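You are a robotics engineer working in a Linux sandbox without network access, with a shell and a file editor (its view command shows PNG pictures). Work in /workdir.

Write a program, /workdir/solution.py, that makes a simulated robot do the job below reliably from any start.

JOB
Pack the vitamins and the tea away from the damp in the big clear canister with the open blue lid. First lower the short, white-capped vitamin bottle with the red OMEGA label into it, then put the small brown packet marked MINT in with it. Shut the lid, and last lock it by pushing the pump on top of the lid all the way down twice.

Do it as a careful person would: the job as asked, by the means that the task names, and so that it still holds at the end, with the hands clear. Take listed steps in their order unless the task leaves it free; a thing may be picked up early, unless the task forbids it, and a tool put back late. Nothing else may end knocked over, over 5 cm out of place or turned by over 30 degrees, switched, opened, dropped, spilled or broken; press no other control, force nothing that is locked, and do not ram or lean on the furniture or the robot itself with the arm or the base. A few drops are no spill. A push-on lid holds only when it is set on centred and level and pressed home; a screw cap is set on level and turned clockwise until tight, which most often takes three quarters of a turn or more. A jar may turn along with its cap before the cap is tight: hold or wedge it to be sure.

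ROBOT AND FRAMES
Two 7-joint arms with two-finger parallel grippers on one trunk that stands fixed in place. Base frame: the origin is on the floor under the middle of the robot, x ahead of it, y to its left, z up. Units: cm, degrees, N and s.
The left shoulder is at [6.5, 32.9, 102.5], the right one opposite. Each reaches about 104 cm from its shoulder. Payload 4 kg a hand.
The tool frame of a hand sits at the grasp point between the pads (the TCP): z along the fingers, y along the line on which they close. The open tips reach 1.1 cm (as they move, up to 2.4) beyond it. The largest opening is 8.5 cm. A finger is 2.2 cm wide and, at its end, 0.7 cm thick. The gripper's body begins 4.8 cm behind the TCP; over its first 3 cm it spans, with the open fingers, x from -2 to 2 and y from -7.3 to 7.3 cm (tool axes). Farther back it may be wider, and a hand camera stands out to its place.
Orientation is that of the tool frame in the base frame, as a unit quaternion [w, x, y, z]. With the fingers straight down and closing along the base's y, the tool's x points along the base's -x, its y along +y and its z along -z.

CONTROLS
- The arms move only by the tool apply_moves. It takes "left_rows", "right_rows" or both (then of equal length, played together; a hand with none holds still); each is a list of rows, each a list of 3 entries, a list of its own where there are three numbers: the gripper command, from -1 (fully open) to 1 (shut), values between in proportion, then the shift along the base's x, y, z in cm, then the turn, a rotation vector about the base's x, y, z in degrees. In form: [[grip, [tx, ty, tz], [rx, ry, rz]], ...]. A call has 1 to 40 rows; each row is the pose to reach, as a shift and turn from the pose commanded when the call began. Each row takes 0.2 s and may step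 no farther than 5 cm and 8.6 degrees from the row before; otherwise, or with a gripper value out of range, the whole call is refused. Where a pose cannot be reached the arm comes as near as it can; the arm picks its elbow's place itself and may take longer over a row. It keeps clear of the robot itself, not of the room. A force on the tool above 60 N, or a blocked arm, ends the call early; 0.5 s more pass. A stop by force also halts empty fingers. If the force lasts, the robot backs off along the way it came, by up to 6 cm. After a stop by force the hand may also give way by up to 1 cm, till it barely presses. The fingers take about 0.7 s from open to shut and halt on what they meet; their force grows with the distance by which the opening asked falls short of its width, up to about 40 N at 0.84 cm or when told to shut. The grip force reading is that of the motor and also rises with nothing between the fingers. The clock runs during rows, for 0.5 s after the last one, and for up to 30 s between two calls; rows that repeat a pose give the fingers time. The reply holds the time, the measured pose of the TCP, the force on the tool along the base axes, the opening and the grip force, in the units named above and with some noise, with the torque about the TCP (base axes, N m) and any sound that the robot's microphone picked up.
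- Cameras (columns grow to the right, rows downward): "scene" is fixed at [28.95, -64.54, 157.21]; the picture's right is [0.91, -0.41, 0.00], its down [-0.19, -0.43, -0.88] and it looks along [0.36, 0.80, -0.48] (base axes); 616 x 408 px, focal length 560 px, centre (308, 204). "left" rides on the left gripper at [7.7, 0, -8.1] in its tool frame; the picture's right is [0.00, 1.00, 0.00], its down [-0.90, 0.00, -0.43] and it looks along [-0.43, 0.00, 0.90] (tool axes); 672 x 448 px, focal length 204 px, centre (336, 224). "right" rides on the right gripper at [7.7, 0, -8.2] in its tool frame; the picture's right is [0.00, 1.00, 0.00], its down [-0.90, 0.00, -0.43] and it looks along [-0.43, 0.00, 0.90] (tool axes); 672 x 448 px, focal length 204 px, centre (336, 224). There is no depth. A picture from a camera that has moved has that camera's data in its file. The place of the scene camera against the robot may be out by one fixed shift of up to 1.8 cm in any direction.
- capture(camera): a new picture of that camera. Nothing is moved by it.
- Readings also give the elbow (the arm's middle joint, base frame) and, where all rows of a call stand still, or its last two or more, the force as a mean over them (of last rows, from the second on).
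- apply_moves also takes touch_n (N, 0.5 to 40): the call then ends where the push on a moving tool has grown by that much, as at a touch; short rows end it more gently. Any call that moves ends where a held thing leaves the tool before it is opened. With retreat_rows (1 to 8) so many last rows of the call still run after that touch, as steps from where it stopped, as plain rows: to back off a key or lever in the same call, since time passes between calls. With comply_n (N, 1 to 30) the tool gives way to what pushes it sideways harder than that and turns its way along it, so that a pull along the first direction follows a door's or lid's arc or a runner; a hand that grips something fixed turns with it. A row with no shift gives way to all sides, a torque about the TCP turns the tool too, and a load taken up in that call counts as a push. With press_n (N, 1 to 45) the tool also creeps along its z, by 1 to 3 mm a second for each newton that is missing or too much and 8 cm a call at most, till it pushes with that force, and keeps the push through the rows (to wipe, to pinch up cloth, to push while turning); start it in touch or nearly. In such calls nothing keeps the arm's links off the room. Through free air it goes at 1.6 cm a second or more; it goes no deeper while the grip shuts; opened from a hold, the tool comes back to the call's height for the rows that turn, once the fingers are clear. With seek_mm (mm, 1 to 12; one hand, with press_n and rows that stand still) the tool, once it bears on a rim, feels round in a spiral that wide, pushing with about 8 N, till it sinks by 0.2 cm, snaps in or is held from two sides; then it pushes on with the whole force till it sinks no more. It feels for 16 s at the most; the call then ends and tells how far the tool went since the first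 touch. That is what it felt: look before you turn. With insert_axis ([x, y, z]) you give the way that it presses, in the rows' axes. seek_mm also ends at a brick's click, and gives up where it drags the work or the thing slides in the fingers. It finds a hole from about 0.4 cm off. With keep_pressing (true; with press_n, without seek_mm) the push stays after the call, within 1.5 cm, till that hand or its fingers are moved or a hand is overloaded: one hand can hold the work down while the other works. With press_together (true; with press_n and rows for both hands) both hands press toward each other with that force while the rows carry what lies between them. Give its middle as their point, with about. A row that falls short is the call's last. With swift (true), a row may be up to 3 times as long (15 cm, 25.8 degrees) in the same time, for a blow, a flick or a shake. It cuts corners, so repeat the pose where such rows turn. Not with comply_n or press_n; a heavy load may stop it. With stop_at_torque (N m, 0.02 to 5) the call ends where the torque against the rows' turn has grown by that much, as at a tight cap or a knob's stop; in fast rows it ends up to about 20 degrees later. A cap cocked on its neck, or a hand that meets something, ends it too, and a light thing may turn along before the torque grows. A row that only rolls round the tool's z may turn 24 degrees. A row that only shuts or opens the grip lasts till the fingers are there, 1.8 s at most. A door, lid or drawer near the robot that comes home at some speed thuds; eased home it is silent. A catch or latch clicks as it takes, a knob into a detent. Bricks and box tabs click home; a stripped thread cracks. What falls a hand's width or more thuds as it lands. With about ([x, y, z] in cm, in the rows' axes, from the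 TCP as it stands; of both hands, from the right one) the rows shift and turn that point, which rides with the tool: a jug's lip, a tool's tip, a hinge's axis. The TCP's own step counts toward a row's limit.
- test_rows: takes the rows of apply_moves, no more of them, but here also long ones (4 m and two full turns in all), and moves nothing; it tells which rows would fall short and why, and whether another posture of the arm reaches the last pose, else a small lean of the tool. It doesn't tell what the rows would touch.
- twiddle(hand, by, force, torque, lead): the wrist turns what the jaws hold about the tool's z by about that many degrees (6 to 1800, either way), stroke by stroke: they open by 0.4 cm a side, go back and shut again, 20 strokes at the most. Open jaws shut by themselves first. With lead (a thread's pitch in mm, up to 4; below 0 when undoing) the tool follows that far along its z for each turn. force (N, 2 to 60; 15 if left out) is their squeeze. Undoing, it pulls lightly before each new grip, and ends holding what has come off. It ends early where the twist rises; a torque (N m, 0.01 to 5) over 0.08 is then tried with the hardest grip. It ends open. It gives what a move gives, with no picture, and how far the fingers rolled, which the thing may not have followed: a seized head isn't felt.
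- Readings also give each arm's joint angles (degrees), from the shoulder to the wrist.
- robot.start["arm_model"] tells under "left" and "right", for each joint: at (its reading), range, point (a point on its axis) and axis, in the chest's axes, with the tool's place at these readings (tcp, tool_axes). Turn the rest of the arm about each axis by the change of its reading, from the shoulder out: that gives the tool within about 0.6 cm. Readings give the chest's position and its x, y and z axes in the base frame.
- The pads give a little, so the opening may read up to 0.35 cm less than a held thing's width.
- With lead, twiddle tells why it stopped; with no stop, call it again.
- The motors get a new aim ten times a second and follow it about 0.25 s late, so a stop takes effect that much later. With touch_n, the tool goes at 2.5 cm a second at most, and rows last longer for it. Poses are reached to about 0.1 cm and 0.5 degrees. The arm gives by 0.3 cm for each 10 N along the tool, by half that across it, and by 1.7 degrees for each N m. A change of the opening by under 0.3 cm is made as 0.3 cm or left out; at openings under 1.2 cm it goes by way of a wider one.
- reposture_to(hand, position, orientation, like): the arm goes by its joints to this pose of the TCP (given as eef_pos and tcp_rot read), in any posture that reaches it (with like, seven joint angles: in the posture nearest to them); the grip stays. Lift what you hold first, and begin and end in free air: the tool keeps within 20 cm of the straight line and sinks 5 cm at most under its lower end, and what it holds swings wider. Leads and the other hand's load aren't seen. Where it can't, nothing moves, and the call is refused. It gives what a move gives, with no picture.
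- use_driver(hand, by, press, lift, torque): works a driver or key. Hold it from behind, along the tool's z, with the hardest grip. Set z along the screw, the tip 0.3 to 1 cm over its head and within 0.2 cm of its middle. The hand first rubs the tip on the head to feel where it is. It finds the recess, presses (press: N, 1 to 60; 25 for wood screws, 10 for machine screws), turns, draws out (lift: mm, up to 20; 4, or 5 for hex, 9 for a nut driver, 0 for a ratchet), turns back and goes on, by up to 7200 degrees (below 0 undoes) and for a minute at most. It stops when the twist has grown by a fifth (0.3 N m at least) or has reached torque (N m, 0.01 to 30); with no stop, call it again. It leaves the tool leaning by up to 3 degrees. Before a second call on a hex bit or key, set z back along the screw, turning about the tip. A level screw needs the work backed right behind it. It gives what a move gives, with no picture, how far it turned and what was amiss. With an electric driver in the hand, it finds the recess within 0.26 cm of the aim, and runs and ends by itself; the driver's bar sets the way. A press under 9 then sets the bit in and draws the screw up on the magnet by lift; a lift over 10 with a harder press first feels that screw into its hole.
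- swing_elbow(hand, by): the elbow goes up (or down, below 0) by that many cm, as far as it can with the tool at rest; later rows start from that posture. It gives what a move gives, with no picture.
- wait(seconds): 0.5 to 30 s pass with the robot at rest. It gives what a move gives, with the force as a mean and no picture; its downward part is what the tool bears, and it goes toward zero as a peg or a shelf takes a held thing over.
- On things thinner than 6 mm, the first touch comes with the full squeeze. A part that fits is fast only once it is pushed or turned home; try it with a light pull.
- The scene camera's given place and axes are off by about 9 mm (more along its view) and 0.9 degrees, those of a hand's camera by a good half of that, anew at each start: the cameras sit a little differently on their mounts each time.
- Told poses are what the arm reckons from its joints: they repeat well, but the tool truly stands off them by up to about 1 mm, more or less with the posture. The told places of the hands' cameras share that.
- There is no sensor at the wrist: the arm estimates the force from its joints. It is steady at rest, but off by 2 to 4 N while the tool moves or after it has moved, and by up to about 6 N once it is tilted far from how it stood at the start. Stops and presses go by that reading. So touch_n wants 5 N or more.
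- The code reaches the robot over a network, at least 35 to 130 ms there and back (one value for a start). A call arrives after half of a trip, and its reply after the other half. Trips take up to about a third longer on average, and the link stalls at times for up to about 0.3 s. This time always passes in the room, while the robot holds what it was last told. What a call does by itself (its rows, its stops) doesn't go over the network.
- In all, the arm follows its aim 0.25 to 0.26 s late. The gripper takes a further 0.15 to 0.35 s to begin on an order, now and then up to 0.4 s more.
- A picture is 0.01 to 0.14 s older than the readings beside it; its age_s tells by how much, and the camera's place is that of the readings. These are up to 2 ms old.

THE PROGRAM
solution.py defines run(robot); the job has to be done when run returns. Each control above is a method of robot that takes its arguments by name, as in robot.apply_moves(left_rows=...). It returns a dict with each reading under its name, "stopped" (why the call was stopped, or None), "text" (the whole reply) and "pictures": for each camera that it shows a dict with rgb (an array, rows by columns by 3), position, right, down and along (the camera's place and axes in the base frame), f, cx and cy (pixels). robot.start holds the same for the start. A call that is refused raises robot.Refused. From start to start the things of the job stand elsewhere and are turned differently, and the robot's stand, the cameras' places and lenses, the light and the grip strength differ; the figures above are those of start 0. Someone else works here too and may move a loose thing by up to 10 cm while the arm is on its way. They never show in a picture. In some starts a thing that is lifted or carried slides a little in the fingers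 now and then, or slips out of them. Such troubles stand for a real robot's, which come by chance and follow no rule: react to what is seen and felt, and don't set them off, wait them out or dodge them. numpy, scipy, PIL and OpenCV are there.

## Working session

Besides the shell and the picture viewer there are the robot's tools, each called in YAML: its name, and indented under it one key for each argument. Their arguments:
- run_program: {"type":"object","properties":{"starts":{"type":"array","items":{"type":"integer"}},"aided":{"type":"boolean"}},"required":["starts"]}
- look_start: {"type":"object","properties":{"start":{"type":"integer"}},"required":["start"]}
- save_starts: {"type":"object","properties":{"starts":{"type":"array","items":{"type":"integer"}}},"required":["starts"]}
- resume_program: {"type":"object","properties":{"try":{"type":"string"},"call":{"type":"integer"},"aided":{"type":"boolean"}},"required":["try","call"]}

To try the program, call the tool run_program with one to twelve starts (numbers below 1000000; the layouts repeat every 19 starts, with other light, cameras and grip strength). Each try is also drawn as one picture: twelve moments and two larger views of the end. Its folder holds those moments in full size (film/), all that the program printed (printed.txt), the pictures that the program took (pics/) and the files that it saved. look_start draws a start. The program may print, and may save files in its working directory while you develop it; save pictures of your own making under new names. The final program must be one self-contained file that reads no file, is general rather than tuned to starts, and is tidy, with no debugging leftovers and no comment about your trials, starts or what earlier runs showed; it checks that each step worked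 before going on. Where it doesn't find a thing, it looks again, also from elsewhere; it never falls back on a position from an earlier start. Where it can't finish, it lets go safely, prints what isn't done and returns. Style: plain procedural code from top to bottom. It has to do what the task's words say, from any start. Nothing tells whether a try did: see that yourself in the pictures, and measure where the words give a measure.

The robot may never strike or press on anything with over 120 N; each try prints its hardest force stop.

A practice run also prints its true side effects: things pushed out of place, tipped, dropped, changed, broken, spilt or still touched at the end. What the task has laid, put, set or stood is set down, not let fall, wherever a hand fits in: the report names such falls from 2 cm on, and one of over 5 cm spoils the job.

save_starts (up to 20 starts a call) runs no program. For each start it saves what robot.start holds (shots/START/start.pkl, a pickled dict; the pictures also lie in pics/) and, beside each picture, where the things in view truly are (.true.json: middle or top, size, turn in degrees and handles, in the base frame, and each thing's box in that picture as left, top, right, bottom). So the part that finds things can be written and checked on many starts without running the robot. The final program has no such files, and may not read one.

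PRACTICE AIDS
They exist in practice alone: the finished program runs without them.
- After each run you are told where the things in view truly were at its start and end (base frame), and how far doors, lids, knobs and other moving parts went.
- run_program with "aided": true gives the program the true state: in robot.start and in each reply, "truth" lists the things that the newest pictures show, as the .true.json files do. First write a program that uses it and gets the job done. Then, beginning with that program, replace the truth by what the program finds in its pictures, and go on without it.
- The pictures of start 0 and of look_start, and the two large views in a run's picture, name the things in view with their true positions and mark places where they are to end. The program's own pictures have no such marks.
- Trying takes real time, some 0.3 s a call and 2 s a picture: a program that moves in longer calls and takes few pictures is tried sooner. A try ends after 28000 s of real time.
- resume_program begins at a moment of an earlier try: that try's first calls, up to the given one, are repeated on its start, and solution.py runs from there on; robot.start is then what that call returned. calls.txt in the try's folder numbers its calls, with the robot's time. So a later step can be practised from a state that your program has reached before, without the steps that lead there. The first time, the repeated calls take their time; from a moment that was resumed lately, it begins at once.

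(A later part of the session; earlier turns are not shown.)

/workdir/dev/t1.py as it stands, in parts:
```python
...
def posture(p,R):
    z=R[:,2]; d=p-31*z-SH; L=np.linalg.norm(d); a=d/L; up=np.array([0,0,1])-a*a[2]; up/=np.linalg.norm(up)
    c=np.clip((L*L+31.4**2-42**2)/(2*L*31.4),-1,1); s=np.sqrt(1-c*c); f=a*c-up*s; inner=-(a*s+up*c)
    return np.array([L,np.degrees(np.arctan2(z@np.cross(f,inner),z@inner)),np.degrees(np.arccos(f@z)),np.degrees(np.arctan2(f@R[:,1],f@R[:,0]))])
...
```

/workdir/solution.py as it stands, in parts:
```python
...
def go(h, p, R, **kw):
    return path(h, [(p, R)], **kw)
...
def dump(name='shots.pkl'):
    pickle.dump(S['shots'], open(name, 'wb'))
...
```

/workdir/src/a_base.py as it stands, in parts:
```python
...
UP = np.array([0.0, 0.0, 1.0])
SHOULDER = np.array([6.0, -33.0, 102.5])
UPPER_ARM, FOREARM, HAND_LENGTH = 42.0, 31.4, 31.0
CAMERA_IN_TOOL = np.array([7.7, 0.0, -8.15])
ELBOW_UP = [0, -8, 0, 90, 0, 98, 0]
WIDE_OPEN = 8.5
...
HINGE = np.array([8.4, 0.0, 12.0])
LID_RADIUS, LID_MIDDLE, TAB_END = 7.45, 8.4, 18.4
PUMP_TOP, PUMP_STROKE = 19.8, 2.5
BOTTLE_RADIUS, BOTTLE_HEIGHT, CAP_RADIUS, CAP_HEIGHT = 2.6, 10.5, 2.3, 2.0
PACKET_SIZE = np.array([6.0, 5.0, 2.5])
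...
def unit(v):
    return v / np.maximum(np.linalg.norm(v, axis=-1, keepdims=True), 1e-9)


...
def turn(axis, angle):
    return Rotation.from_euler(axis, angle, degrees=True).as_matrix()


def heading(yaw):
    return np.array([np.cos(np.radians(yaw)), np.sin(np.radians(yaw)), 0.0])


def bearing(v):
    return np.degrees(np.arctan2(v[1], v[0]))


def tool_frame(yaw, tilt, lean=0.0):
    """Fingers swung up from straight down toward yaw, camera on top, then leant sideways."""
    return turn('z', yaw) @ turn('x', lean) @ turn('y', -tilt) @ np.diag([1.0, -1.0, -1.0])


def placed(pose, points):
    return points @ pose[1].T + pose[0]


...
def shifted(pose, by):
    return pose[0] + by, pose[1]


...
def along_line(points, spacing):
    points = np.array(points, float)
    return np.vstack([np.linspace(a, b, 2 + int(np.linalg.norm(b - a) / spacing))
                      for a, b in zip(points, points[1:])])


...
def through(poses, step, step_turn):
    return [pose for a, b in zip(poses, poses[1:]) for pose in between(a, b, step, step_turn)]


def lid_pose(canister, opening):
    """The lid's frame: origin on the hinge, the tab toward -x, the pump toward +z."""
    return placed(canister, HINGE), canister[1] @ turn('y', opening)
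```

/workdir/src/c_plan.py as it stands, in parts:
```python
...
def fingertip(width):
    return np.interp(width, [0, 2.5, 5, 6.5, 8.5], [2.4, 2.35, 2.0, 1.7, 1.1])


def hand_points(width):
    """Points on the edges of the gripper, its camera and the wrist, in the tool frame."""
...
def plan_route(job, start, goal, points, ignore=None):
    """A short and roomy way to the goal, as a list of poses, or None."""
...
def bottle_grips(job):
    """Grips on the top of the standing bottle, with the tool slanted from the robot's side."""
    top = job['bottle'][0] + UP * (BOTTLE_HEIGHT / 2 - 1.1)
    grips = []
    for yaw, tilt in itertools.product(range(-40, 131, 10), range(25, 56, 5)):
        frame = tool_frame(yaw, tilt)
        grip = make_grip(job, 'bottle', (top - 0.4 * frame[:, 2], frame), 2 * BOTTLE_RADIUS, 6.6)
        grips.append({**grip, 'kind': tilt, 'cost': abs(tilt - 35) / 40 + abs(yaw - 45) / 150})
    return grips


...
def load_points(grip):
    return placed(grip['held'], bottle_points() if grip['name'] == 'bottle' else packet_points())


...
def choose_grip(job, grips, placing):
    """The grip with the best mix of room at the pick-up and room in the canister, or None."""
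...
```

```bash
cd /workdir && cat > src/d_move.py <<'E'


# ---------------------------------------------------------------- moving

def tool_pose(job):
    w, x, y, z = job['reading']['right_tcp_rot']
    return np.array(job['reading']['right_eef_pos'], float), Rotation.from_quat([x, y, z, w]).as_matrix()


def opening_now(job):
    return job['reading']['right_width']


def play(job, poses, **options):
    """Run the tool through poses, one to a row. Tell how it ended: done, lost, touch or short."""
    grip = float(np.clip(1 - 2 * job['width'] / WIDE_OPEN, -1, 1))
    while poses:
        here, frame = tool_pose(job)
        turns = Rotation.from_matrix([pose[1] @ frame.T for pose in poses[:40]]).as_rotvec(degrees=True)
        count = max(1, int(np.cumprod(np.linalg.norm(turns, axis=1) < 165).sum()))
        rows = [[grip, (pose[0] - here).tolist(), by.tolist()] for pose, by in zip(poses[:count], turns)]
        job['reading'] = job['robot'].apply_moves(right_rows=rows, **options)
        stopped = job['reading']['stopped']
        if stopped:
            if 'left the tool' in stopped:
                job['grip'] = None
            return 'lost' if 'left the tool' in stopped else 'touch'
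        if 'out of reach' in job['reading']['text']:
            return 'short'
        poses = poses[count:]
    return 'done'


def move(job, way, step=3.0, step_turn=7.0, settle=1, **options):
    return play(job, through([tool_pose(job)] + way, step, step_turn) + way[-1:] * settle, **options)


def set_fingers(job, width):
    job['width'] = width
    return play(job, [tool_pose(job)] * 3)


def travel(job, goal):
    """Go to a pose by a planned way, slowly if the hand holds something. Tell how it ended."""
    grip = job['grip']
    points = hand_points(max(opening_now(job), job['width']))
    if grip:
        points = np.vstack([points, load_points(grip)])
    way = plan_route(job, tool_pose(job), goal, points, grip and grip['name'])
    if way is None:
        return 'short'
    return move(job, way, *((1.5, 6.0) if grip else (3.0, 7.0)), settle=2)


def park_arms(job):
    """Draw the left hand back out of the way and give the right arm an elbow-up posture."""
    robot = job['robot']
    here = np.array(job['reading']['left_eef_pos'], float)
    way = along_line([here, (27, here[1], 116), (20, 52, 116)], 3.5)
    job['reading'] = robot.apply_moves(left_rows=[[-1, (p - here).tolist(), [0, 0, 0]] for p in way])
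    rest = np.array([30.0, -30.0, 118.0])
    move(job, [(rest, tool_pose(job)[1])])
    job['reading'] = robot.reposture_to(hand='right', position=rest.tolist(), orientation=[0, 1, 0, 0],
                                        like=ELBOW_UP)


E
cat > src/f_steps.py <<'E'
# ---------------------------------------------------------------- the job

def pick_up(job, name, grips_for, placing):
    """Take hold of a thing and lift it just off the counter. Tell whether it is in the hand."""
    grip = choose_grip(job, grips_for(job), placing)
    if grip is None:
        return False
    job['width'] = WIDE_OPEN
    if travel(job, grip['before']) != 'done':
        return False
    planned_for = job[name]
    if not recheck(job, name):
        return False
    spin = Rotation.from_matrix(job[name][1] @ planned_for[1].T).as_matrix()
    pose = (job[name][0] + spin @ (grip['pose'][0] - planned_for[0]), spin @ grip['pose'][1])
    before = (pose[0] + grip['before'][0] - grip['pose'][0], pose[1])
    job['width'] = grip['spread']
    move(job, [before], settle=4)
    if move(job, [pose], step=0.5, touch_n=8) == 'done':
        set_fingers(job, grip['width'] - 1.4)
        if abs(opening_now(job) - grip['width'] + 0.2) < 0.7:
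            job['grip'] = {**grip, 'width': opening_now(job) + 0.15}
            job[name] = None
            return move(job, [shifted(tool_pose(job), 1.5 * UP)], step=0.5) == 'done'
        set_fingers(job, grip['spread'])
    move(job, [before], step=1.0)
    return False


def lower_in(job, placing):
    """Carry the held thing over the canister, lower it and let go. Tell whether it was set down."""
    grip = job['grip']
    down = placing(job, grip)
    if down is None or travel(job, down['way'][0]) != 'done':
        return False
    recheck(job, 'canister')
    way = placing(job, grip)['way']
    move(job, way[:1], step=1.0)
    feel = 0.8 if grip['name'] == 'bottle' else 0.0
    ended = move(job, way[1:-1] + [shifted(way[-1], -feel * UP)], step=0.5, touch_n=7)
    high = tool_pose(job)[0][2] - way[-1][0][2]
    if ended == 'lost' or high > 2.0:
        move(job, way[:1], step=1.0)
        return False
    job['grip'] = None
    job[grip['name']] = (placed(tool_pose(job), grip['held'][0]), tool_pose(job)[1] @ grip['held'][1])
    set_fingers(job, grip['width'] + 0.5)
    take_picture(job)
    move(job, way[-3::-1], step=1.0)
    take_picture(job)
    return True


def pack(job, name, grips_for, placing):
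    for attempt in range(5):
        if job['grip'] or pick_up(job, name, grips_for, placing):
            if lower_in(job, placing):
                return
        if not job['grip']:
            search(job)
    raise RuntimeError('could not pack the ' + name)


def cage_pose(job, opening, back=0.0):
    """The tool from the right with a finger on each side of the lid's tab, camera toward the hinge."""
    lid = lid_pose(job['canister'], opening)
    fingers = job['canister'][1] @ heading(70)
    inward = unit(lid[1][:, 0] - fingers * (lid[1][:, 0] @ fingers))
    spot = placed(lid, np.array([0.7 - TAB_END, 0, -0.2])) - fingers * (1.6 + back)
    return spot, np.column_stack([inward, np.cross(fingers, inward), fingers])


def shut_lid(job):
    job['width'] = 3.0
    if travel(job, cage_pose(job, job['opening'], 8)) != 'done':
        raise RuntimeError('no way to the lid')
    take_picture(job)
    move(job, [cage_pose(job, job['opening'])], step=0.5, touch_n=8)
    angles = np.r_[np.arange(job['opening'], 15, -3), np.arange(15, -1.1, -0.7)]
    play(job, [cage_pose(job, a) for a in angles])
    job['opening'] = 0
    move(job, [cage_pose(job, -1, 8)], step=1.0)
    take_picture(job)


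def pump(job):
    job['width'] = 0.0
    frame = tool_frame(35, 18)
    knob = job['canister'][0] + PUMP_TOP * UP - frame @ (-1.0, 0, fingertip(0))
    travel(job, (knob + 2 * UP, frame))
    for stroke in range(2):
        move(job, [(knob - (PUMP_STROKE + 1.5) * UP, frame)], step=0.4, touch_n=22)
        move(job, [(knob + 2 * UP, frame)], step=1.0, settle=3)
    move(job, [(knob + (-8, -4, 10), frame)])
    take_picture(job)


def run(robot):
    job = {'robot': robot, 'reading': robot.start, 'width': WIDE_OPEN, 'grip': None, 'views': [],
           'canister': None, 'opening': None, 'bottle': None, 'packet': None, 'others': []}
    try:
        park_arms(job)
        survey(job)
        pack(job, 'bottle', bottle_grips, bottle_placing)
        pack(job, 'packet', packet_grips, packet_placing)
        shut_lid(job)
        pump(job)
    except RuntimeError as trouble:
        print('Not done:', trouble)
E
cat > dev/aid.py <<'E'

# ---- truth shim
def take_picture(job):
    r = job['robot'].capture(camera='right'); pic = dict(r['pictures']['right'])
    pic.update(truth=r.get('truth'), pose=tool_pose(job), width=opening_now(job), cam='right', tag=STACK[-1] if STACK else '', held=job['grip'] and (job['grip']['name'], job['grip']['held']))
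    job['views'].append(pic); SHOTS.append(pic)
    return pic
def from_truth(job, pic, names=('canister','bottle','packet')):
    C = None
    for t in pic['truth']:
        n = t['name']
        if n == 'vacuum canister lid' and 'canister' in names:
            ax = np.array(t['axis']); R = turn('z', bearing(ax)-90)
            job['canister'] = (np.array(t['pivot'])-R@HINGE, R); job['opening'] = t['now']
        elif n == 'mint packet' and 'packet' in names:
            job['packet'] = (np.array(t['centre'])+(0,0,.05), turn('z', t['yaw'])); log('  packet', t)
        elif n == 'vitamin bottle' and t['size'][2] == 10.5 and 'bottle' in names:
            job['bottle'] = (np.array(t['centre'])+(0,0,.05), np.eye(3)); log('  bottle', t)
VIEWS = [((-18,-6,36),30,50), ((-16,8,36),0,50), ((-10,17,37),-25,40), ((-3,16,37),10,30), ((-6,8,35),60,25), ((-4,-3,33),90,28), ((-10,-8,33),10,25)]
def survey(job):
    move(job, [(np.array([35.,-8,120]), tool_frame(15,60))], settle=2)
    from_truth(job, take_picture(job))
    C = job['canister'][0]
    job['others'] = [(C[0]+x,C[1]+y,r,91+h) for x,y,r,h in ((3.3,21.5,2.6,11),(-.5,26.5,1.9,13.5),(-3,33,1.7,14.5),(-4.3,38.5,1.7,13),(23.7,7,11.4,9.5))]
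    search(job, VIEWS)
def search(job, views=VIEWS[1:5]):
    C = job['canister'][0]; job['width'] = WIDE_OPEN
    for eye, yaw, tilt in views:
        R = tool_frame(yaw, tilt)
        if travel(job, (C+eye-R@CAMERA_IN_TOOL, R)) == 'done': from_truth(job, take_picture(job))
def recheck(job, name):
    old = job[name]
    from_truth(job, take_picture(job), (name,))
    ok = np.linalg.norm(old[0]-job[name][0]) < 1
    if name == 'bottle' and ok: job[name] = (job[name][0], old[1])
    return ok
E
cat > dev/trace.py <<'E'

# ---- tracing
import pickle as _pk, time as _tm, traceback as _tb
np.set_printoptions(precision=2, suppress=True, linewidth=250)
SHOTS = []; STACK = []
def log(*a): print(*a, file=open('log.txt', 'a'))
def _ang(R): return 'y%.0f t%.0f' % (bearing(R[:,0]), np.degrees(np.arccos(np.clip(-R[2,2],-1,1))))
_play = play
def play(job, poses, **o):
    out = _play(job, poses, **o); r = job['reading']; p = tool_pose(job)
    extra = [l for l in r['text'].split('\n') if not l.startswith(('left', 'right_', 'right jo', 'chest', 't:', 'stopped'))]
    tr = [(t['name'][-6:], t.get('now', t.get('centre')), t.get('tilt','')) for t in r.get('truth') or [] if t['name'] in ('mint packet','vacuum canister lid','vacuum canister pump') or t.get('size',[0])[-1]==10.5]
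    log('%6.1f' % r['t'], '/'.join(STACK[-2:]), out, len(poses), p[0], _ang(p[1]), 'err %.2f' % np.linalg.norm(p[0]-poses[-1][0]), 'F', r['right_ft_force'], 'w', r['right_width'], r['right_finger_force'], 'q', np.round(r['right_joint angles']).astype(int), r['stopped'] or '', extra or '', tr or '')
    return out
def _wrap(name, show=None):
    if name not in globals(): return
    f = globals()[name]
    def g(*a, **k):
        STACK.append(name); t = _tm.process_time()
        try: out = f(*a, **k)
        finally: STACK.pop()
        if show: log('   ', name, '%.1fs' % (_tm.process_time()-t), show(out, *a))
        return out
    globals()[name] = g
for _n in ('survey','search','shut_lid','pump','set_fingers','park_arms','travel'): _wrap(_n)
for _n in ('pick_up','lower_in'): _wrap(_n, lambda o, *a: o)
_wrap('recheck', lambda o, job, name: (name, o, job[name] and job[name][0].round(2).tolist()))
_wrap('choose_grip', lambda g, *a: g and (g['name'], _ang(g['pose'][1]), g['kind'], 'room %.2f' % g['room']))
_wrap('plan_route', lambda w, *a: w and len(w))
_run = run
def run(robot):
    try: _run(robot)
    except Exception: log(_tb.format_exc()); raise
    finally: _pk.dump(SHOTS, open('shots.pkl', 'wb'))
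E
cat > build.sh <<'E'
#!/bin/bash
cd /workdir
case $1 in
 aid) cat src/a_base.py src/c_plan.py src/d_move.py src/f_steps.py dev/aid.py dev/trace.py > solution.py;;
 dev) cat src/[a-f]_*.py dev/spy.py dev/trace.py > solution.py;;
 final) cat src/[a-f]_*.py > solution.py;;
esac
python3 -m py_compile solution.py && wc -l solution.py
E
chmod +x build.sh; ./build.sh aid
```

```text
619 solution.py
```

run_program:
  starts: [1]
  aided: true

```text
start 1: the program ran to its end; ended at 140 s after 61 calls; force stops 0; side effects: none; picture: runs/011_start1/film.png
truly, at the start (base frame, cm): vitamin bottle middle [78.8, 12.2, 96.2], turned -40.0 degrees; vacuum canister top [64.5, -8.0, 91.5], turned -90.0 degrees; mint packet middle [63.4, 5.0, 92.2], turned -106.0 degrees; vacuum canister lid middle [74.5, -8.0, 111.5], turned to 100.0 degrees (shut 0.0, open 100.0); vacuum canister pump middle [81.6, -8.0, 110.0], slid to -0.0 (shut 0.0, open 2.5); fridge magnet middle [54.1, 50.5, 105.0], turned -90.0 degrees; fridge magnet middle [54.1, 53.0, 120.6], turned -90.0 degrees; vitamin bottle middle [60.2, 30.5, 97.5], turned -40.0 degrees; fridge magnet middle [54.1, 56.1, 115.4], turned -90.0 degrees; throat spray bottle middle [61.5, 25.0, 98.2], turned -40.0 degrees; fridge magnet middle [54.1, 58.6, 105.0], turned -90.0 degrees; fridge magnet middle [54.1, 48.8, 89.0], turned -90.0 degrees; vitamin bottle middle [64.0, 18.5, 97.7], turned -40.0 degrees; fridge magnet middle [54.1, 63.3, 113.8], turned -90.0 degrees; fridge magnet middle [54.1, 60.4, 97.0], turned -90.0 degrees; hob power key middle [65.1, -39.8, 91.6], slid to -0.0 (shut 0.0, open 0.2)
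truly, at the end (base frame, cm): vitamin bottle middle [63.8, -4.4, 96.6], turned 40.0 degrees; vacuum canister top [64.5, -8.0, 91.5], turned -90.0 degrees; mint packet middle [64.8, -9.5, 92.6], turned -168.0 degrees; vacuum canister lid middle [64.2, -8.0, 103.1], turned to -0.0 degrees (shut 0.0, open 100.0); vacuum canister pump middle [64.5, -8.0, 110.3], slid to -0.0 (shut 0.0, open 2.5); vacuum canister air release key middle [64.5, -12.5, 103.6], slid to -0.0 (shut 0.0, open 0.2); vacuum canister middle [65.2, -8.0, 96.9], turned -90.0 degrees; fridge magnet middle [54.1, 56.1, 115.4], turned -90.0 degrees; fridge magnet middle [54.1, 50.5, 105.0], turned -90.0 degrees; fridge magnet middle [54.1, 63.3, 113.8], turned -90.0 degrees; fridge magnet middle [54.1, 58.6, 105.0], turned -90.0 degrees; fridge magnet middle [54.1, 65.4, 105.0], turned -90.0 degrees; vitamin bottle middle [67.8, 13.5, 96.5], turned -40.0 degrees; fridge magnet middle [54.1, 69.9, 113.1], turned -90.0 degrees; fridge magnet middle [54.1, 60.4, 97.0], turned -90.0 degrees; vitamin bottle middle [64.0, 18.5, 97.7], turned -40.0 degrees
truly, parts that move: vacuum canister lid turns from 0 (shut) to 100 (open) degrees: 100 at the start, -0 to 100 on the way, -0 at the end; vacuum canister pump slides from 0 (shut) to 25 (open) mm: -0 at the start, -0 to 25 on the way, -0 at the end; hob power key slides from 0 (shut) to 2 (open) mm: -0 at the start, -0 to -0 on the way, -0 at the end; hob minus key slides from 0 (shut) to 2 (open) mm: -0 at the start, -0 to -0 on the way, -0 at the end; hob plus key slides from 0 (shut) to 2 (open) mm: -0 at the start, -0 to -0 on the way, -0 at the end; fridge door turns from 0 (shut) to 112 (open) degrees: 0 at the start, 0 to 0 on the way, 0 at the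 end; corner unit drawer slides from 0 (shut) to 450 (open) mm: 0 at the start, 0 to 0 on the way, 0 at the end; soda maker seal slides from 0 (shut) to 12 (open) mm: 0 at the start, 0 to 0 on the way, 0 at the end
```

```bash
cd /workdir && d=$(ls -d runs/* | tail -1); grep -v '^  [pb]' $d/log.txt | grep -v plan_route | cut -c1-330
```

```text
   4.7 park_arms done 5 [ 30.   -29.96 117.99] y180 t0 err 0.04 F [0.1, -1.1, 0.0] w 8.52 0.0 q [ -83  -24  -51   89  -19  105 -151]   [('bottle', [78.8, 12.2, 96.2], 0), ('packet', [63.4, 5.0, 92.2], 0), ('er lid', 100.0, ''), ('r pump', -0.0, '')]
  15.5 survey done 11 [ 34.91  -7.97 120.03] y15 t60 err 0.10 F [-2.0, -1.4, -1.5] w 8.52 0.1 q [ -6 -34 -42 119   3  31 -30]   [('bottle', [78.8, 12.2, 96.2], 0), ('packet', [63.4, 5.0, 92.2], 0), ('er lid', 100.0, ''), ('r pump', -0.0, '')]
  17.7 search/travel done 7 [ 47.69 -13.39 115.81] y30 t50 err 0.09 F [-1.4, -0.4, -3.0] w 8.52 0.2 q [ 28 -11   7 116 -12  25  17]   [('bottle', [78.8, 12.2, 96.2], 0), ('packet', [63.4, 5.0, 92.2], 0), ('er lid', 100.0, ''), ('r pump', -0.0, '')]
  20.7 search/travel done 8 [ 49.78   0.04 115.84] y0 t50 err 0.05 F [-1.0, -1.1, -3.6] w 8.52 0.1 q [ 33  14 -32  93  60  63 -86]   [('bottle', [78.8, 12.2, 96.2], 0), ('packet', [63.4, 5.0, 92.2], 0), ('er lid', 100.0, ''), ('r pump', -0.0, '')]
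  22.8 search/travel done 7 [ 53.91   9.22 116.8 ] y-25 t40 err 0.06 F [-1.4, 1.1, -0.3] w 8.52 0.1 q [ 52  44 -24  35  58 101 -82]   [('bottle', [78.8, 12.2, 96.2], 0), ('packet', [63.4, 5.0, 92.2], 0), ('er lid', 100.0, ''), ('r pump', -0.0, '')]
  25.1 search/travel done 8 [ 58.91   7.54 117.19] y10 t30 err 0.10 F [-0.2, 0.6, -0.3] w 8.52 0.1 q [ 29  37 -40  46  46  83 -47]   [('bottle', [78.8, 12.2, 96.2], 0), ('packet', [63.4, 5.0, 92.2], 0), ('er lid', 100.0, ''), ('r pump', -0.0, '')]
  27.7 search/travel done 10 [ 56.78  -3.05 115.38] y60 t25 err 0.05 F [-1.7, -0.7, -0.6] w 8.52 0.0 q [ -8  36 -66  61  27  77  13]   [('bottle', [78.8, 12.2, 96.2], 0), ('packet', [63.4, 5.0, 92.2], 0), ('er lid', 100.0, ''), ('r pump', -0.0, '')]
  29.7 search/travel done 7 [ 60.53 -13.94 113.06] y90 t28 err 0.14 F [-0.8, -1.0, 0.6] w 8.52 0.0 q [-20  49 -77  50  27  91  54]   [('bottle', [78.8, 12.2, 96.2], 0), ('packet', [63.4, 5.0, 92.2], 0), ('er lid', 100.0, ''), ('r pump', -0.0, '')]
  33.3 search/travel done 15 [ 51.   -16.67 113.46] y10 t25 err 0.12 F [-2.0, 0.2, -0.7] w 8.52 0.0 q [-26  11 -59  89  20  62 -27]   [('bottle', [78.8, 12.2, 96.2], 0), ('packet', [63.4, 5.0, 92.2], 0), ('er lid', 100.0, ''), ('r pump', -0.0, '')]
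    choose_grip 0.2s ('bottle', 'y20 t35', 35, 'room 0.40')
  37.5 pick_up/travel done 16 [ 75.04  10.86 106.01] y20 t35 err 0.06 F [-0.7, -0.9, -1.9] w 8.52 0.1 q [ 26  57 -43  30  52  68 -29]   [('bottle', [78.8, 12.2, 96.2], 0), ('packet', [63.4, 5.0, 92.2], 0), ('er lid', 100.0, ''), ('r pump', -0.0, '')]
    recheck 0.0s ('bottle', np.True_, [78.8, 12.2, 96.25])
  39.1 pick_up done 5 [ 75.04  10.85 106.02] y20 t35 err 0.05 F [-0.6, -0.8, -1.8] w 6.63 0.0 q [ 26  57 -43  30  52  68 -29]   [('bottle', [78.8, 12.2, 96.2], 0), ('packet', [63.4, 5.0, 92.2], 0), ('er lid', 100.0, ''), ('r pump', -0.0, '')]
  42.5 pick_up done 14 [ 78.66  12.18 100.76] y20 t35 err 0.10 F [-1.8, -1.5, -1.1] w 6.63 0.0 q [ 29  65 -42  20  52  68 -24]   [('bottle', [78.8, 12.2, 96.2], 0), ('packet', [63.4, 5.0, 92.2], 0), ('er lid', 100.0, ''), ('r pump', -0.0, '')]
  44.7 pick_up/set_fingers done 3 [ 78.63  12.19 100.77] y20 t35 err 0.03 F [-1.6, -1.7, -1.1] w 4.68 43.4 q [ 29  65 -42  20  52  68 -24]   [('bottle', [78.8, 12.2, 96.3], 0), ('packet', [63.4, 5.0, 92.2], 0), ('er lid', 100.0, ''), ('r pump', -0.0, '')]
  46.1 pick_up done 4 [ 78.67  12.14 102.23] y20 t35 err 0.08 F [-1.3, -0.5, -1.8] w 4.68 43.1 q [ 30  66 -42  15  51  70 -22]   [('bottle', [78.8, 12.1, 97.7], 0), ('packet', [63.4, 5.0, 92.2], 0), ('er lid', 100.0, ''), ('r pump', -0.0, '')]
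    pick_up 0.3s True
  52.6 lower_in/travel done 29 [ 63.85  -4.4  113.77] y100 t35 err 0.05 F [0.4, -2.9, -0.9] w 4.68 42.8 q [  0  58 -76  22  29 102  64]   [('bottle', [63.9, -4.3, 109.2], 0), ('packet', [63.4, 5.0, 92.2], 0), ('er lid', 100.0, ''), ('r pump', -0.0, '')]
    recheck 0.0s ('canister', np.True_, [64.5, -8.0, 91.0])
  53.6 lower_in done 2 [ 63.9   -4.33 113.68] y100 t35 err 0.08 F [0.6, -2.6, 0.3] w 4.68 42.9 q [  0  58 -76  23  29 102  65]   [('bottle', [63.9, -4.2, 109.1], 0), ('packet', [63.4, 5.0, 92.2], 0), ('er lid', 100.0, ''), ('r pump', -0.0, '')]
  59.8 lower_in touch 28 [ 63.82  -4.48 101.23] y100 t35 err 0.81 F [0.9, -1.6, 2.5] w 4.68 42.7 q [-11  63 -76  50  30  80  63] stopped in row 28 (right hand): the force on the tool changed by as much as was asked; the commanded pose now lies on the row's line, as far along as the tool got  [('bottle', [63.9, -4.4, 96.7], 0), (
  61.4 lower_in/set_fingers done 3 [ 63.82  -4.48 101.23] y100 t35 err 0.00 F [0.8, -1.5, 1.7] w 5.37 0.0 q [-11  63 -76  50  30  80  63]   [('bottle', [63.9, -4.4, 96.6], 0), ('packet', [63.4, 5.0, 92.2], 0), ('er lid', 100.0, ''), ('r pump', -0.0, '')]
  65.0 lower_in done 15 [ 63.78  -4.32 113.76] y100 t35 err 0.11 F [-1.0, -2.9, -0.4] w 5.37 0.0 q [  0  57 -74  24  27 101  64]   [('bottle', [63.9, -4.4, 96.6], 0), ('packet', [63.4, 5.0, 92.2], 0), ('er lid', 100.0, ''), ('r pump', -0.0, '')]
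    lower_in 0.2s True
    choose_grip 1.9s ('packet', 'y-16 t40', (0, 40, -1, 0), 'room 1.44')
  73.2 pick_up/travel done 25 [57.82  6.56 98.55] y-16 t40 err 0.11 F [-0.6, 1.3, -1.9] w 8.52 0.1 q [ 41  42 -25  73  61  69 -99]   [('bottle', [63.9, -4.4, 96.6], 0), ('packet', [63.4, 5.0, 92.2], 0), ('er lid', 100.0, ''), ('r pump', -0.0, '')]
    recheck 0.0s ('packet', np.True_, [63.4, 5.0, 92.25])
  74.8 pick_up done 5 [57.72  6.65 98.53] y-16 t40 err 0.05 F [-0.8, 0.4, -1.0] w 7.23 0.1 q [ 41  42 -25  73  61  69 -99]   [('bottle', [63.9, -4.4, 96.6], 0), ('packet', [63.4, 5.0, 92.2], 0), ('er lid', 100.0, ''), ('r pump', -0.0, '')]
  78.2 pick_up done 14 [61.78  5.44 93.64] y-16 t40 err 0.07 F [-2.1, 2.0, -1.6] w 7.23 0.1 q [  38   47  -24   73   65   64 -101]   [('bottle', [63.9, -4.4, 96.6], 0), ('packet', [63.4, 5.0, 92.2], 0), ('er lid', 100.0, ''), ('r pump', -0.0, '')]
  79.9 pick_up/set_fingers done 3 [61.79  5.45 93.71] y-16 t40 err 0.07 F [-1.6, 1.0, 0.8] w 5.85 43.7 q [  37   47  -25   73   64   64 -100]   [('bottle', [63.9, -4.4, 96.6], 0), ('packet', [63.4, 5.0, 92.2], 0), ('er lid', 100.0, ''), ('r pump', -0.0, '')]
  81.3 pick_up done 4 [61.73  5.46 95.12] y-16 t40 err 0.11 F [-1.5, 0.6, -1.9] w 5.85 43.9 q [ 37  46 -25  72  63  65 -98]   [('bottle', [63.9, -4.4, 96.6], 0), ('packet', [63.4, 5.0, 93.6], 0), ('er lid', 100.0, ''), ('r pump', -0.0, '')]
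    pick_up 2.0s True
  87.3 lower_in/travel done 26 [ 64.75  -9.36 108.5 ] y-80 t8 err 0.06 F [-1.5, 0.8, -0.6] w 5.85 43.8 q [  19   48  -26   29   27  102 -109]   [('bottle', [63.9, -4.4, 96.6], 0), ('packet', [65.1, -9.9, 106.4], 35), ('er lid', 100.0, ''), ('r pump', -0.0, '')]
    recheck 0.0s ('canister', np.True_, [64.5, -8.0, 91.0])
  88.5 lower_in done 2 [ 64.78  -9.2  108.45] y-80 t8 err 0.12 F [-0.1, -0.7, 0.1] w 5.85 44.2 q [  19   48  -26   30   26  101 -110]   [('bottle', [63.9, -4.4, 96.6], 0), ('packet', [65.1, -9.7, 106.3], 35), ('er lid', 100.0, ''), ('r pump', -0.0, '')]
  94.2 lower_in done 26 [64.69 -9.36 96.02] y-80 t6 err 0.08 F [-0.6, 1.4, 1.2] w 5.85 43.7 q [  16   53  -27   43   27   90 -114]   [('bottle', [63.9, -4.4, 96.6], 0), ('packet', [64.8, -9.9, 93.9], 33), ('er lid', 100.0, ''), ('r pump', -0.0, '')]
  95.8 lower_in/set_fingers done 3 [64.69 -9.34 96.04] y-79 t6 err 0.03 F [-0.2, 1.3, 1.2] w 6.48 0.1 q [  16   53  -27   43   27   90 -114]   [('bottle', [63.9, -4.4, 96.6], 0), ('packet', [64.8, -9.5, 92.6], 0), ('er lid', 100.0, ''), ('r pump', -0.0, '')]
  99.4 lower_in done 15 [ 64.76  -9.3  108.45] y-80 t7 err 0.05 F [-1.1, 0.5, -0.9] w 6.48 0.0 q [  18   48  -28   29   27  101 -110]   [('bottle', [63.8, -4.4, 96.6], 0), ('packet', [64.8, -9.5, 92.6], 0), ('er lid', 100.0, ''), ('r pump', -0.0, '')]
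    lower_in 0.5s True
 104.1 shut_lid/travel done 20 [ 72.52 -17.01 120.49] y161 t90 err 0.04 F [-0.1, -4.4, -0.2] w 3.0 0.2 q [-41  61 -71  70 -39  48 -91]   [('bottle', [63.8, -4.4, 96.6], 0), ('packet', [64.8, -9.5, 92.6], 0), ('er lid', 100.0, ''), ('r pump', -0.0, '')]
 108.1 shut_lid done 17 [ 75.23  -9.49 120.45] y159 t90 err 0.02 F [0.5, -4.4, -1.0] w 3.0 0.1 q [-32  63 -70  66 -39  43 -92]   [('bottle', [63.8, -4.4, 96.6], 0), ('packet', [64.8, -9.5, 92.6], 0), ('er lid', 100.0, ''), ('r pump', -0.0, '')]
 119.8 shut_lid done 53 [ 54.7   -9.42 102.49] y-20 t90 err 0.10 F [0.3, -5.5, -0.4] w 3.0 0.1 q [-52  92 -89 117   7   5  -4]  ['heard: thud'] [('bottle', [63.8, -4.4, 96.6], 0), ('packet', [64.8, -9.5, 92.6], 0), ('er lid', -0.0, ''), ('r pump', -0.0, '')]
 122.4 shut_lid done 10 [ 51.91 -17.08 102.54] y-20 t90 err 0.08 F [0.8, -5.3, 0.3] w 3.0 0.0 q [-65  92 -90 118   7  17  -3]   [('bottle', [63.8, -4.4, 96.6], 0), ('packet', [64.8, -9.5, 92.6], 0), ('er lid', -0.0, ''), ('r pump', -0.0, '')]
 127.3 pump/travel done 19 [ 64.65  -7.88 115.39] y35 t18 err 0.02 F [-1.1, 0.1, -0.8] w 0.0 34.3 q [  4  43 -58  39  39  92  -3]   [('bottle', [63.8, -4.4, 96.6], 0), ('packet', [64.8, -9.5, 92.6], 0), ('er lid', -0.0, ''), ('r pump', -0.0, '')]
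 131.1 pump done 16 [ 64.6   -7.83 110.87] y35 t19 err 1.48 F [-1.8, -1.0, 18.9] w 0.0 34.6 q [ -2  43 -60  52  40  82  -7]   [('bottle', [63.8, -4.4, 96.6], 0), ('packet', [64.8, -9.5, 92.6], 0), ('er lid', -0.0, ''), ('r pump', 2.5, '')]
 133.3 pump done 8 [ 64.75  -7.92 113.88] y35 t17 err 1.51 F [-1.4, -1.9, 0.0] w 0.0 35.6 q [  3  44 -59  41  39  91  -4]   [('bottle', [63.8, -4.4, 96.6], 0), ('packet', [64.8, -9.5, 92.6], 0), ('er lid', -0.0, ''), ('r pump', -0.0, '')]
 136.4 pump done 13 [ 64.67  -7.89 110.87] y35 t19 err 1.48 F [-0.1, -1.8, 19.9] w 0.0 33.8 q [ -2  43 -60  52  40  82  -8]   [('bottle', [63.8, -4.4, 96.6], 0), ('packet', [64.8, -9.5, 92.6], 0), ('er lid', -0.0, ''), ('r pump', 2.5, '')]
 138.6 pump done 8 [ 64.67  -7.85 113.92] y35 t17 err 1.47 F [-1.2, -1.0, -1.0] w 0.0 35.5 q [  3  44 -59  42  39  91  -4]   [('bottle', [63.8, -4.4, 96.6], 0), ('packet', [64.8, -9.5, 92.6], 0), ('er lid', -0.0, ''), ('r pump', -0.0, '')]
 140.4 pump done 6 [ 56.65 -11.9  123.36] y35 t18 err 0.04 F [-0.3, -0.4, -0.2] w 0.0 34.5 q [ -4  32 -64  43  34  99  -4]   [('bottle', [63.8, -4.4, 96.6], 0), ('packet', [64.8, -9.5, 92.6], 0), ('er lid', -0.0, ''), ('r pump', -0.0, '')]
```

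```bash
cd /workdir && python3 - <<'E'
s=open('src/d_move.py').read()
s=s.replace('''def travel(job, goal):''','''def raise_elbow(job):
    """The elbow drifts sideways as the hand moves; bring it back up when it has gone far."""
    here, frame = tool_pose(job)
    ahead = unit(here - HAND_LENGTH * frame[:, 2] - SHOULDER)
    above = unit(UP - ahead * ahead[2])
    out = np.array(job['reading']['right_elbow']) - SHOULDER
    out -= ahead * (out @ ahead)
    if unit(out) @ above < np.cos(np.radians(25)):
        rise = np.linalg.norm(out) * above[2] - out[2]
        job['reading'] = job['robot'].swing_elbow(hand='right', by=float(rise))


def travel(job, goal):''')
s=s.replace('''    grip = job['grip']
    points = hand_points(max''','''    grip = job['grip']
    if not grip:
        raise_elbow(job)
    points = hand_points(max''')
open('src/d_move.py','w').write(s)
s=open('src/f_steps.py').read()
s=s.replace("""    play(job, [cage_pose(job, a) for a in angles])
""","""    for part in (angles[:20], angles[20:35], angles[35:]):
        play(job, [cage_pose(job, a) for a in part])
""")
open('src/f_steps.py','w').write(s)
s=open('src/c_plan.py').read()
s=s.replace("2 * BOTTLE_RADIUS, 6.6)","2 * CAP_RADIUS, 6.0)")
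open('src/c_plan.py','w').write(s)
s=open('src/a_base.py').read()
s=s.replace("2.6, 10.5, 2.3, 2.0","2.6, 10.5, 2.4, 2.0")
open('src/a_base.py','w').write(s)
s=open('dev/trace.py').read()
s=s.replace("_run = run\n","""_re = raise_elbow
def raise_elbow(job):
    r = job['reading']; _re(job); q = job['reading']
    if q is not r: log('    swing', r['right_elbow'], q['right_elbow'], np.round(q['right_joint angles']).astype(int), '%.1fs' % (q['t']-r['t']), np.array(q['right_eef_pos'])-r['right_eef_pos'])
_run = run
""")
open('dev/trace.py','w').write(s)
E
./build.sh aid
```

```text
638 solution.py
```

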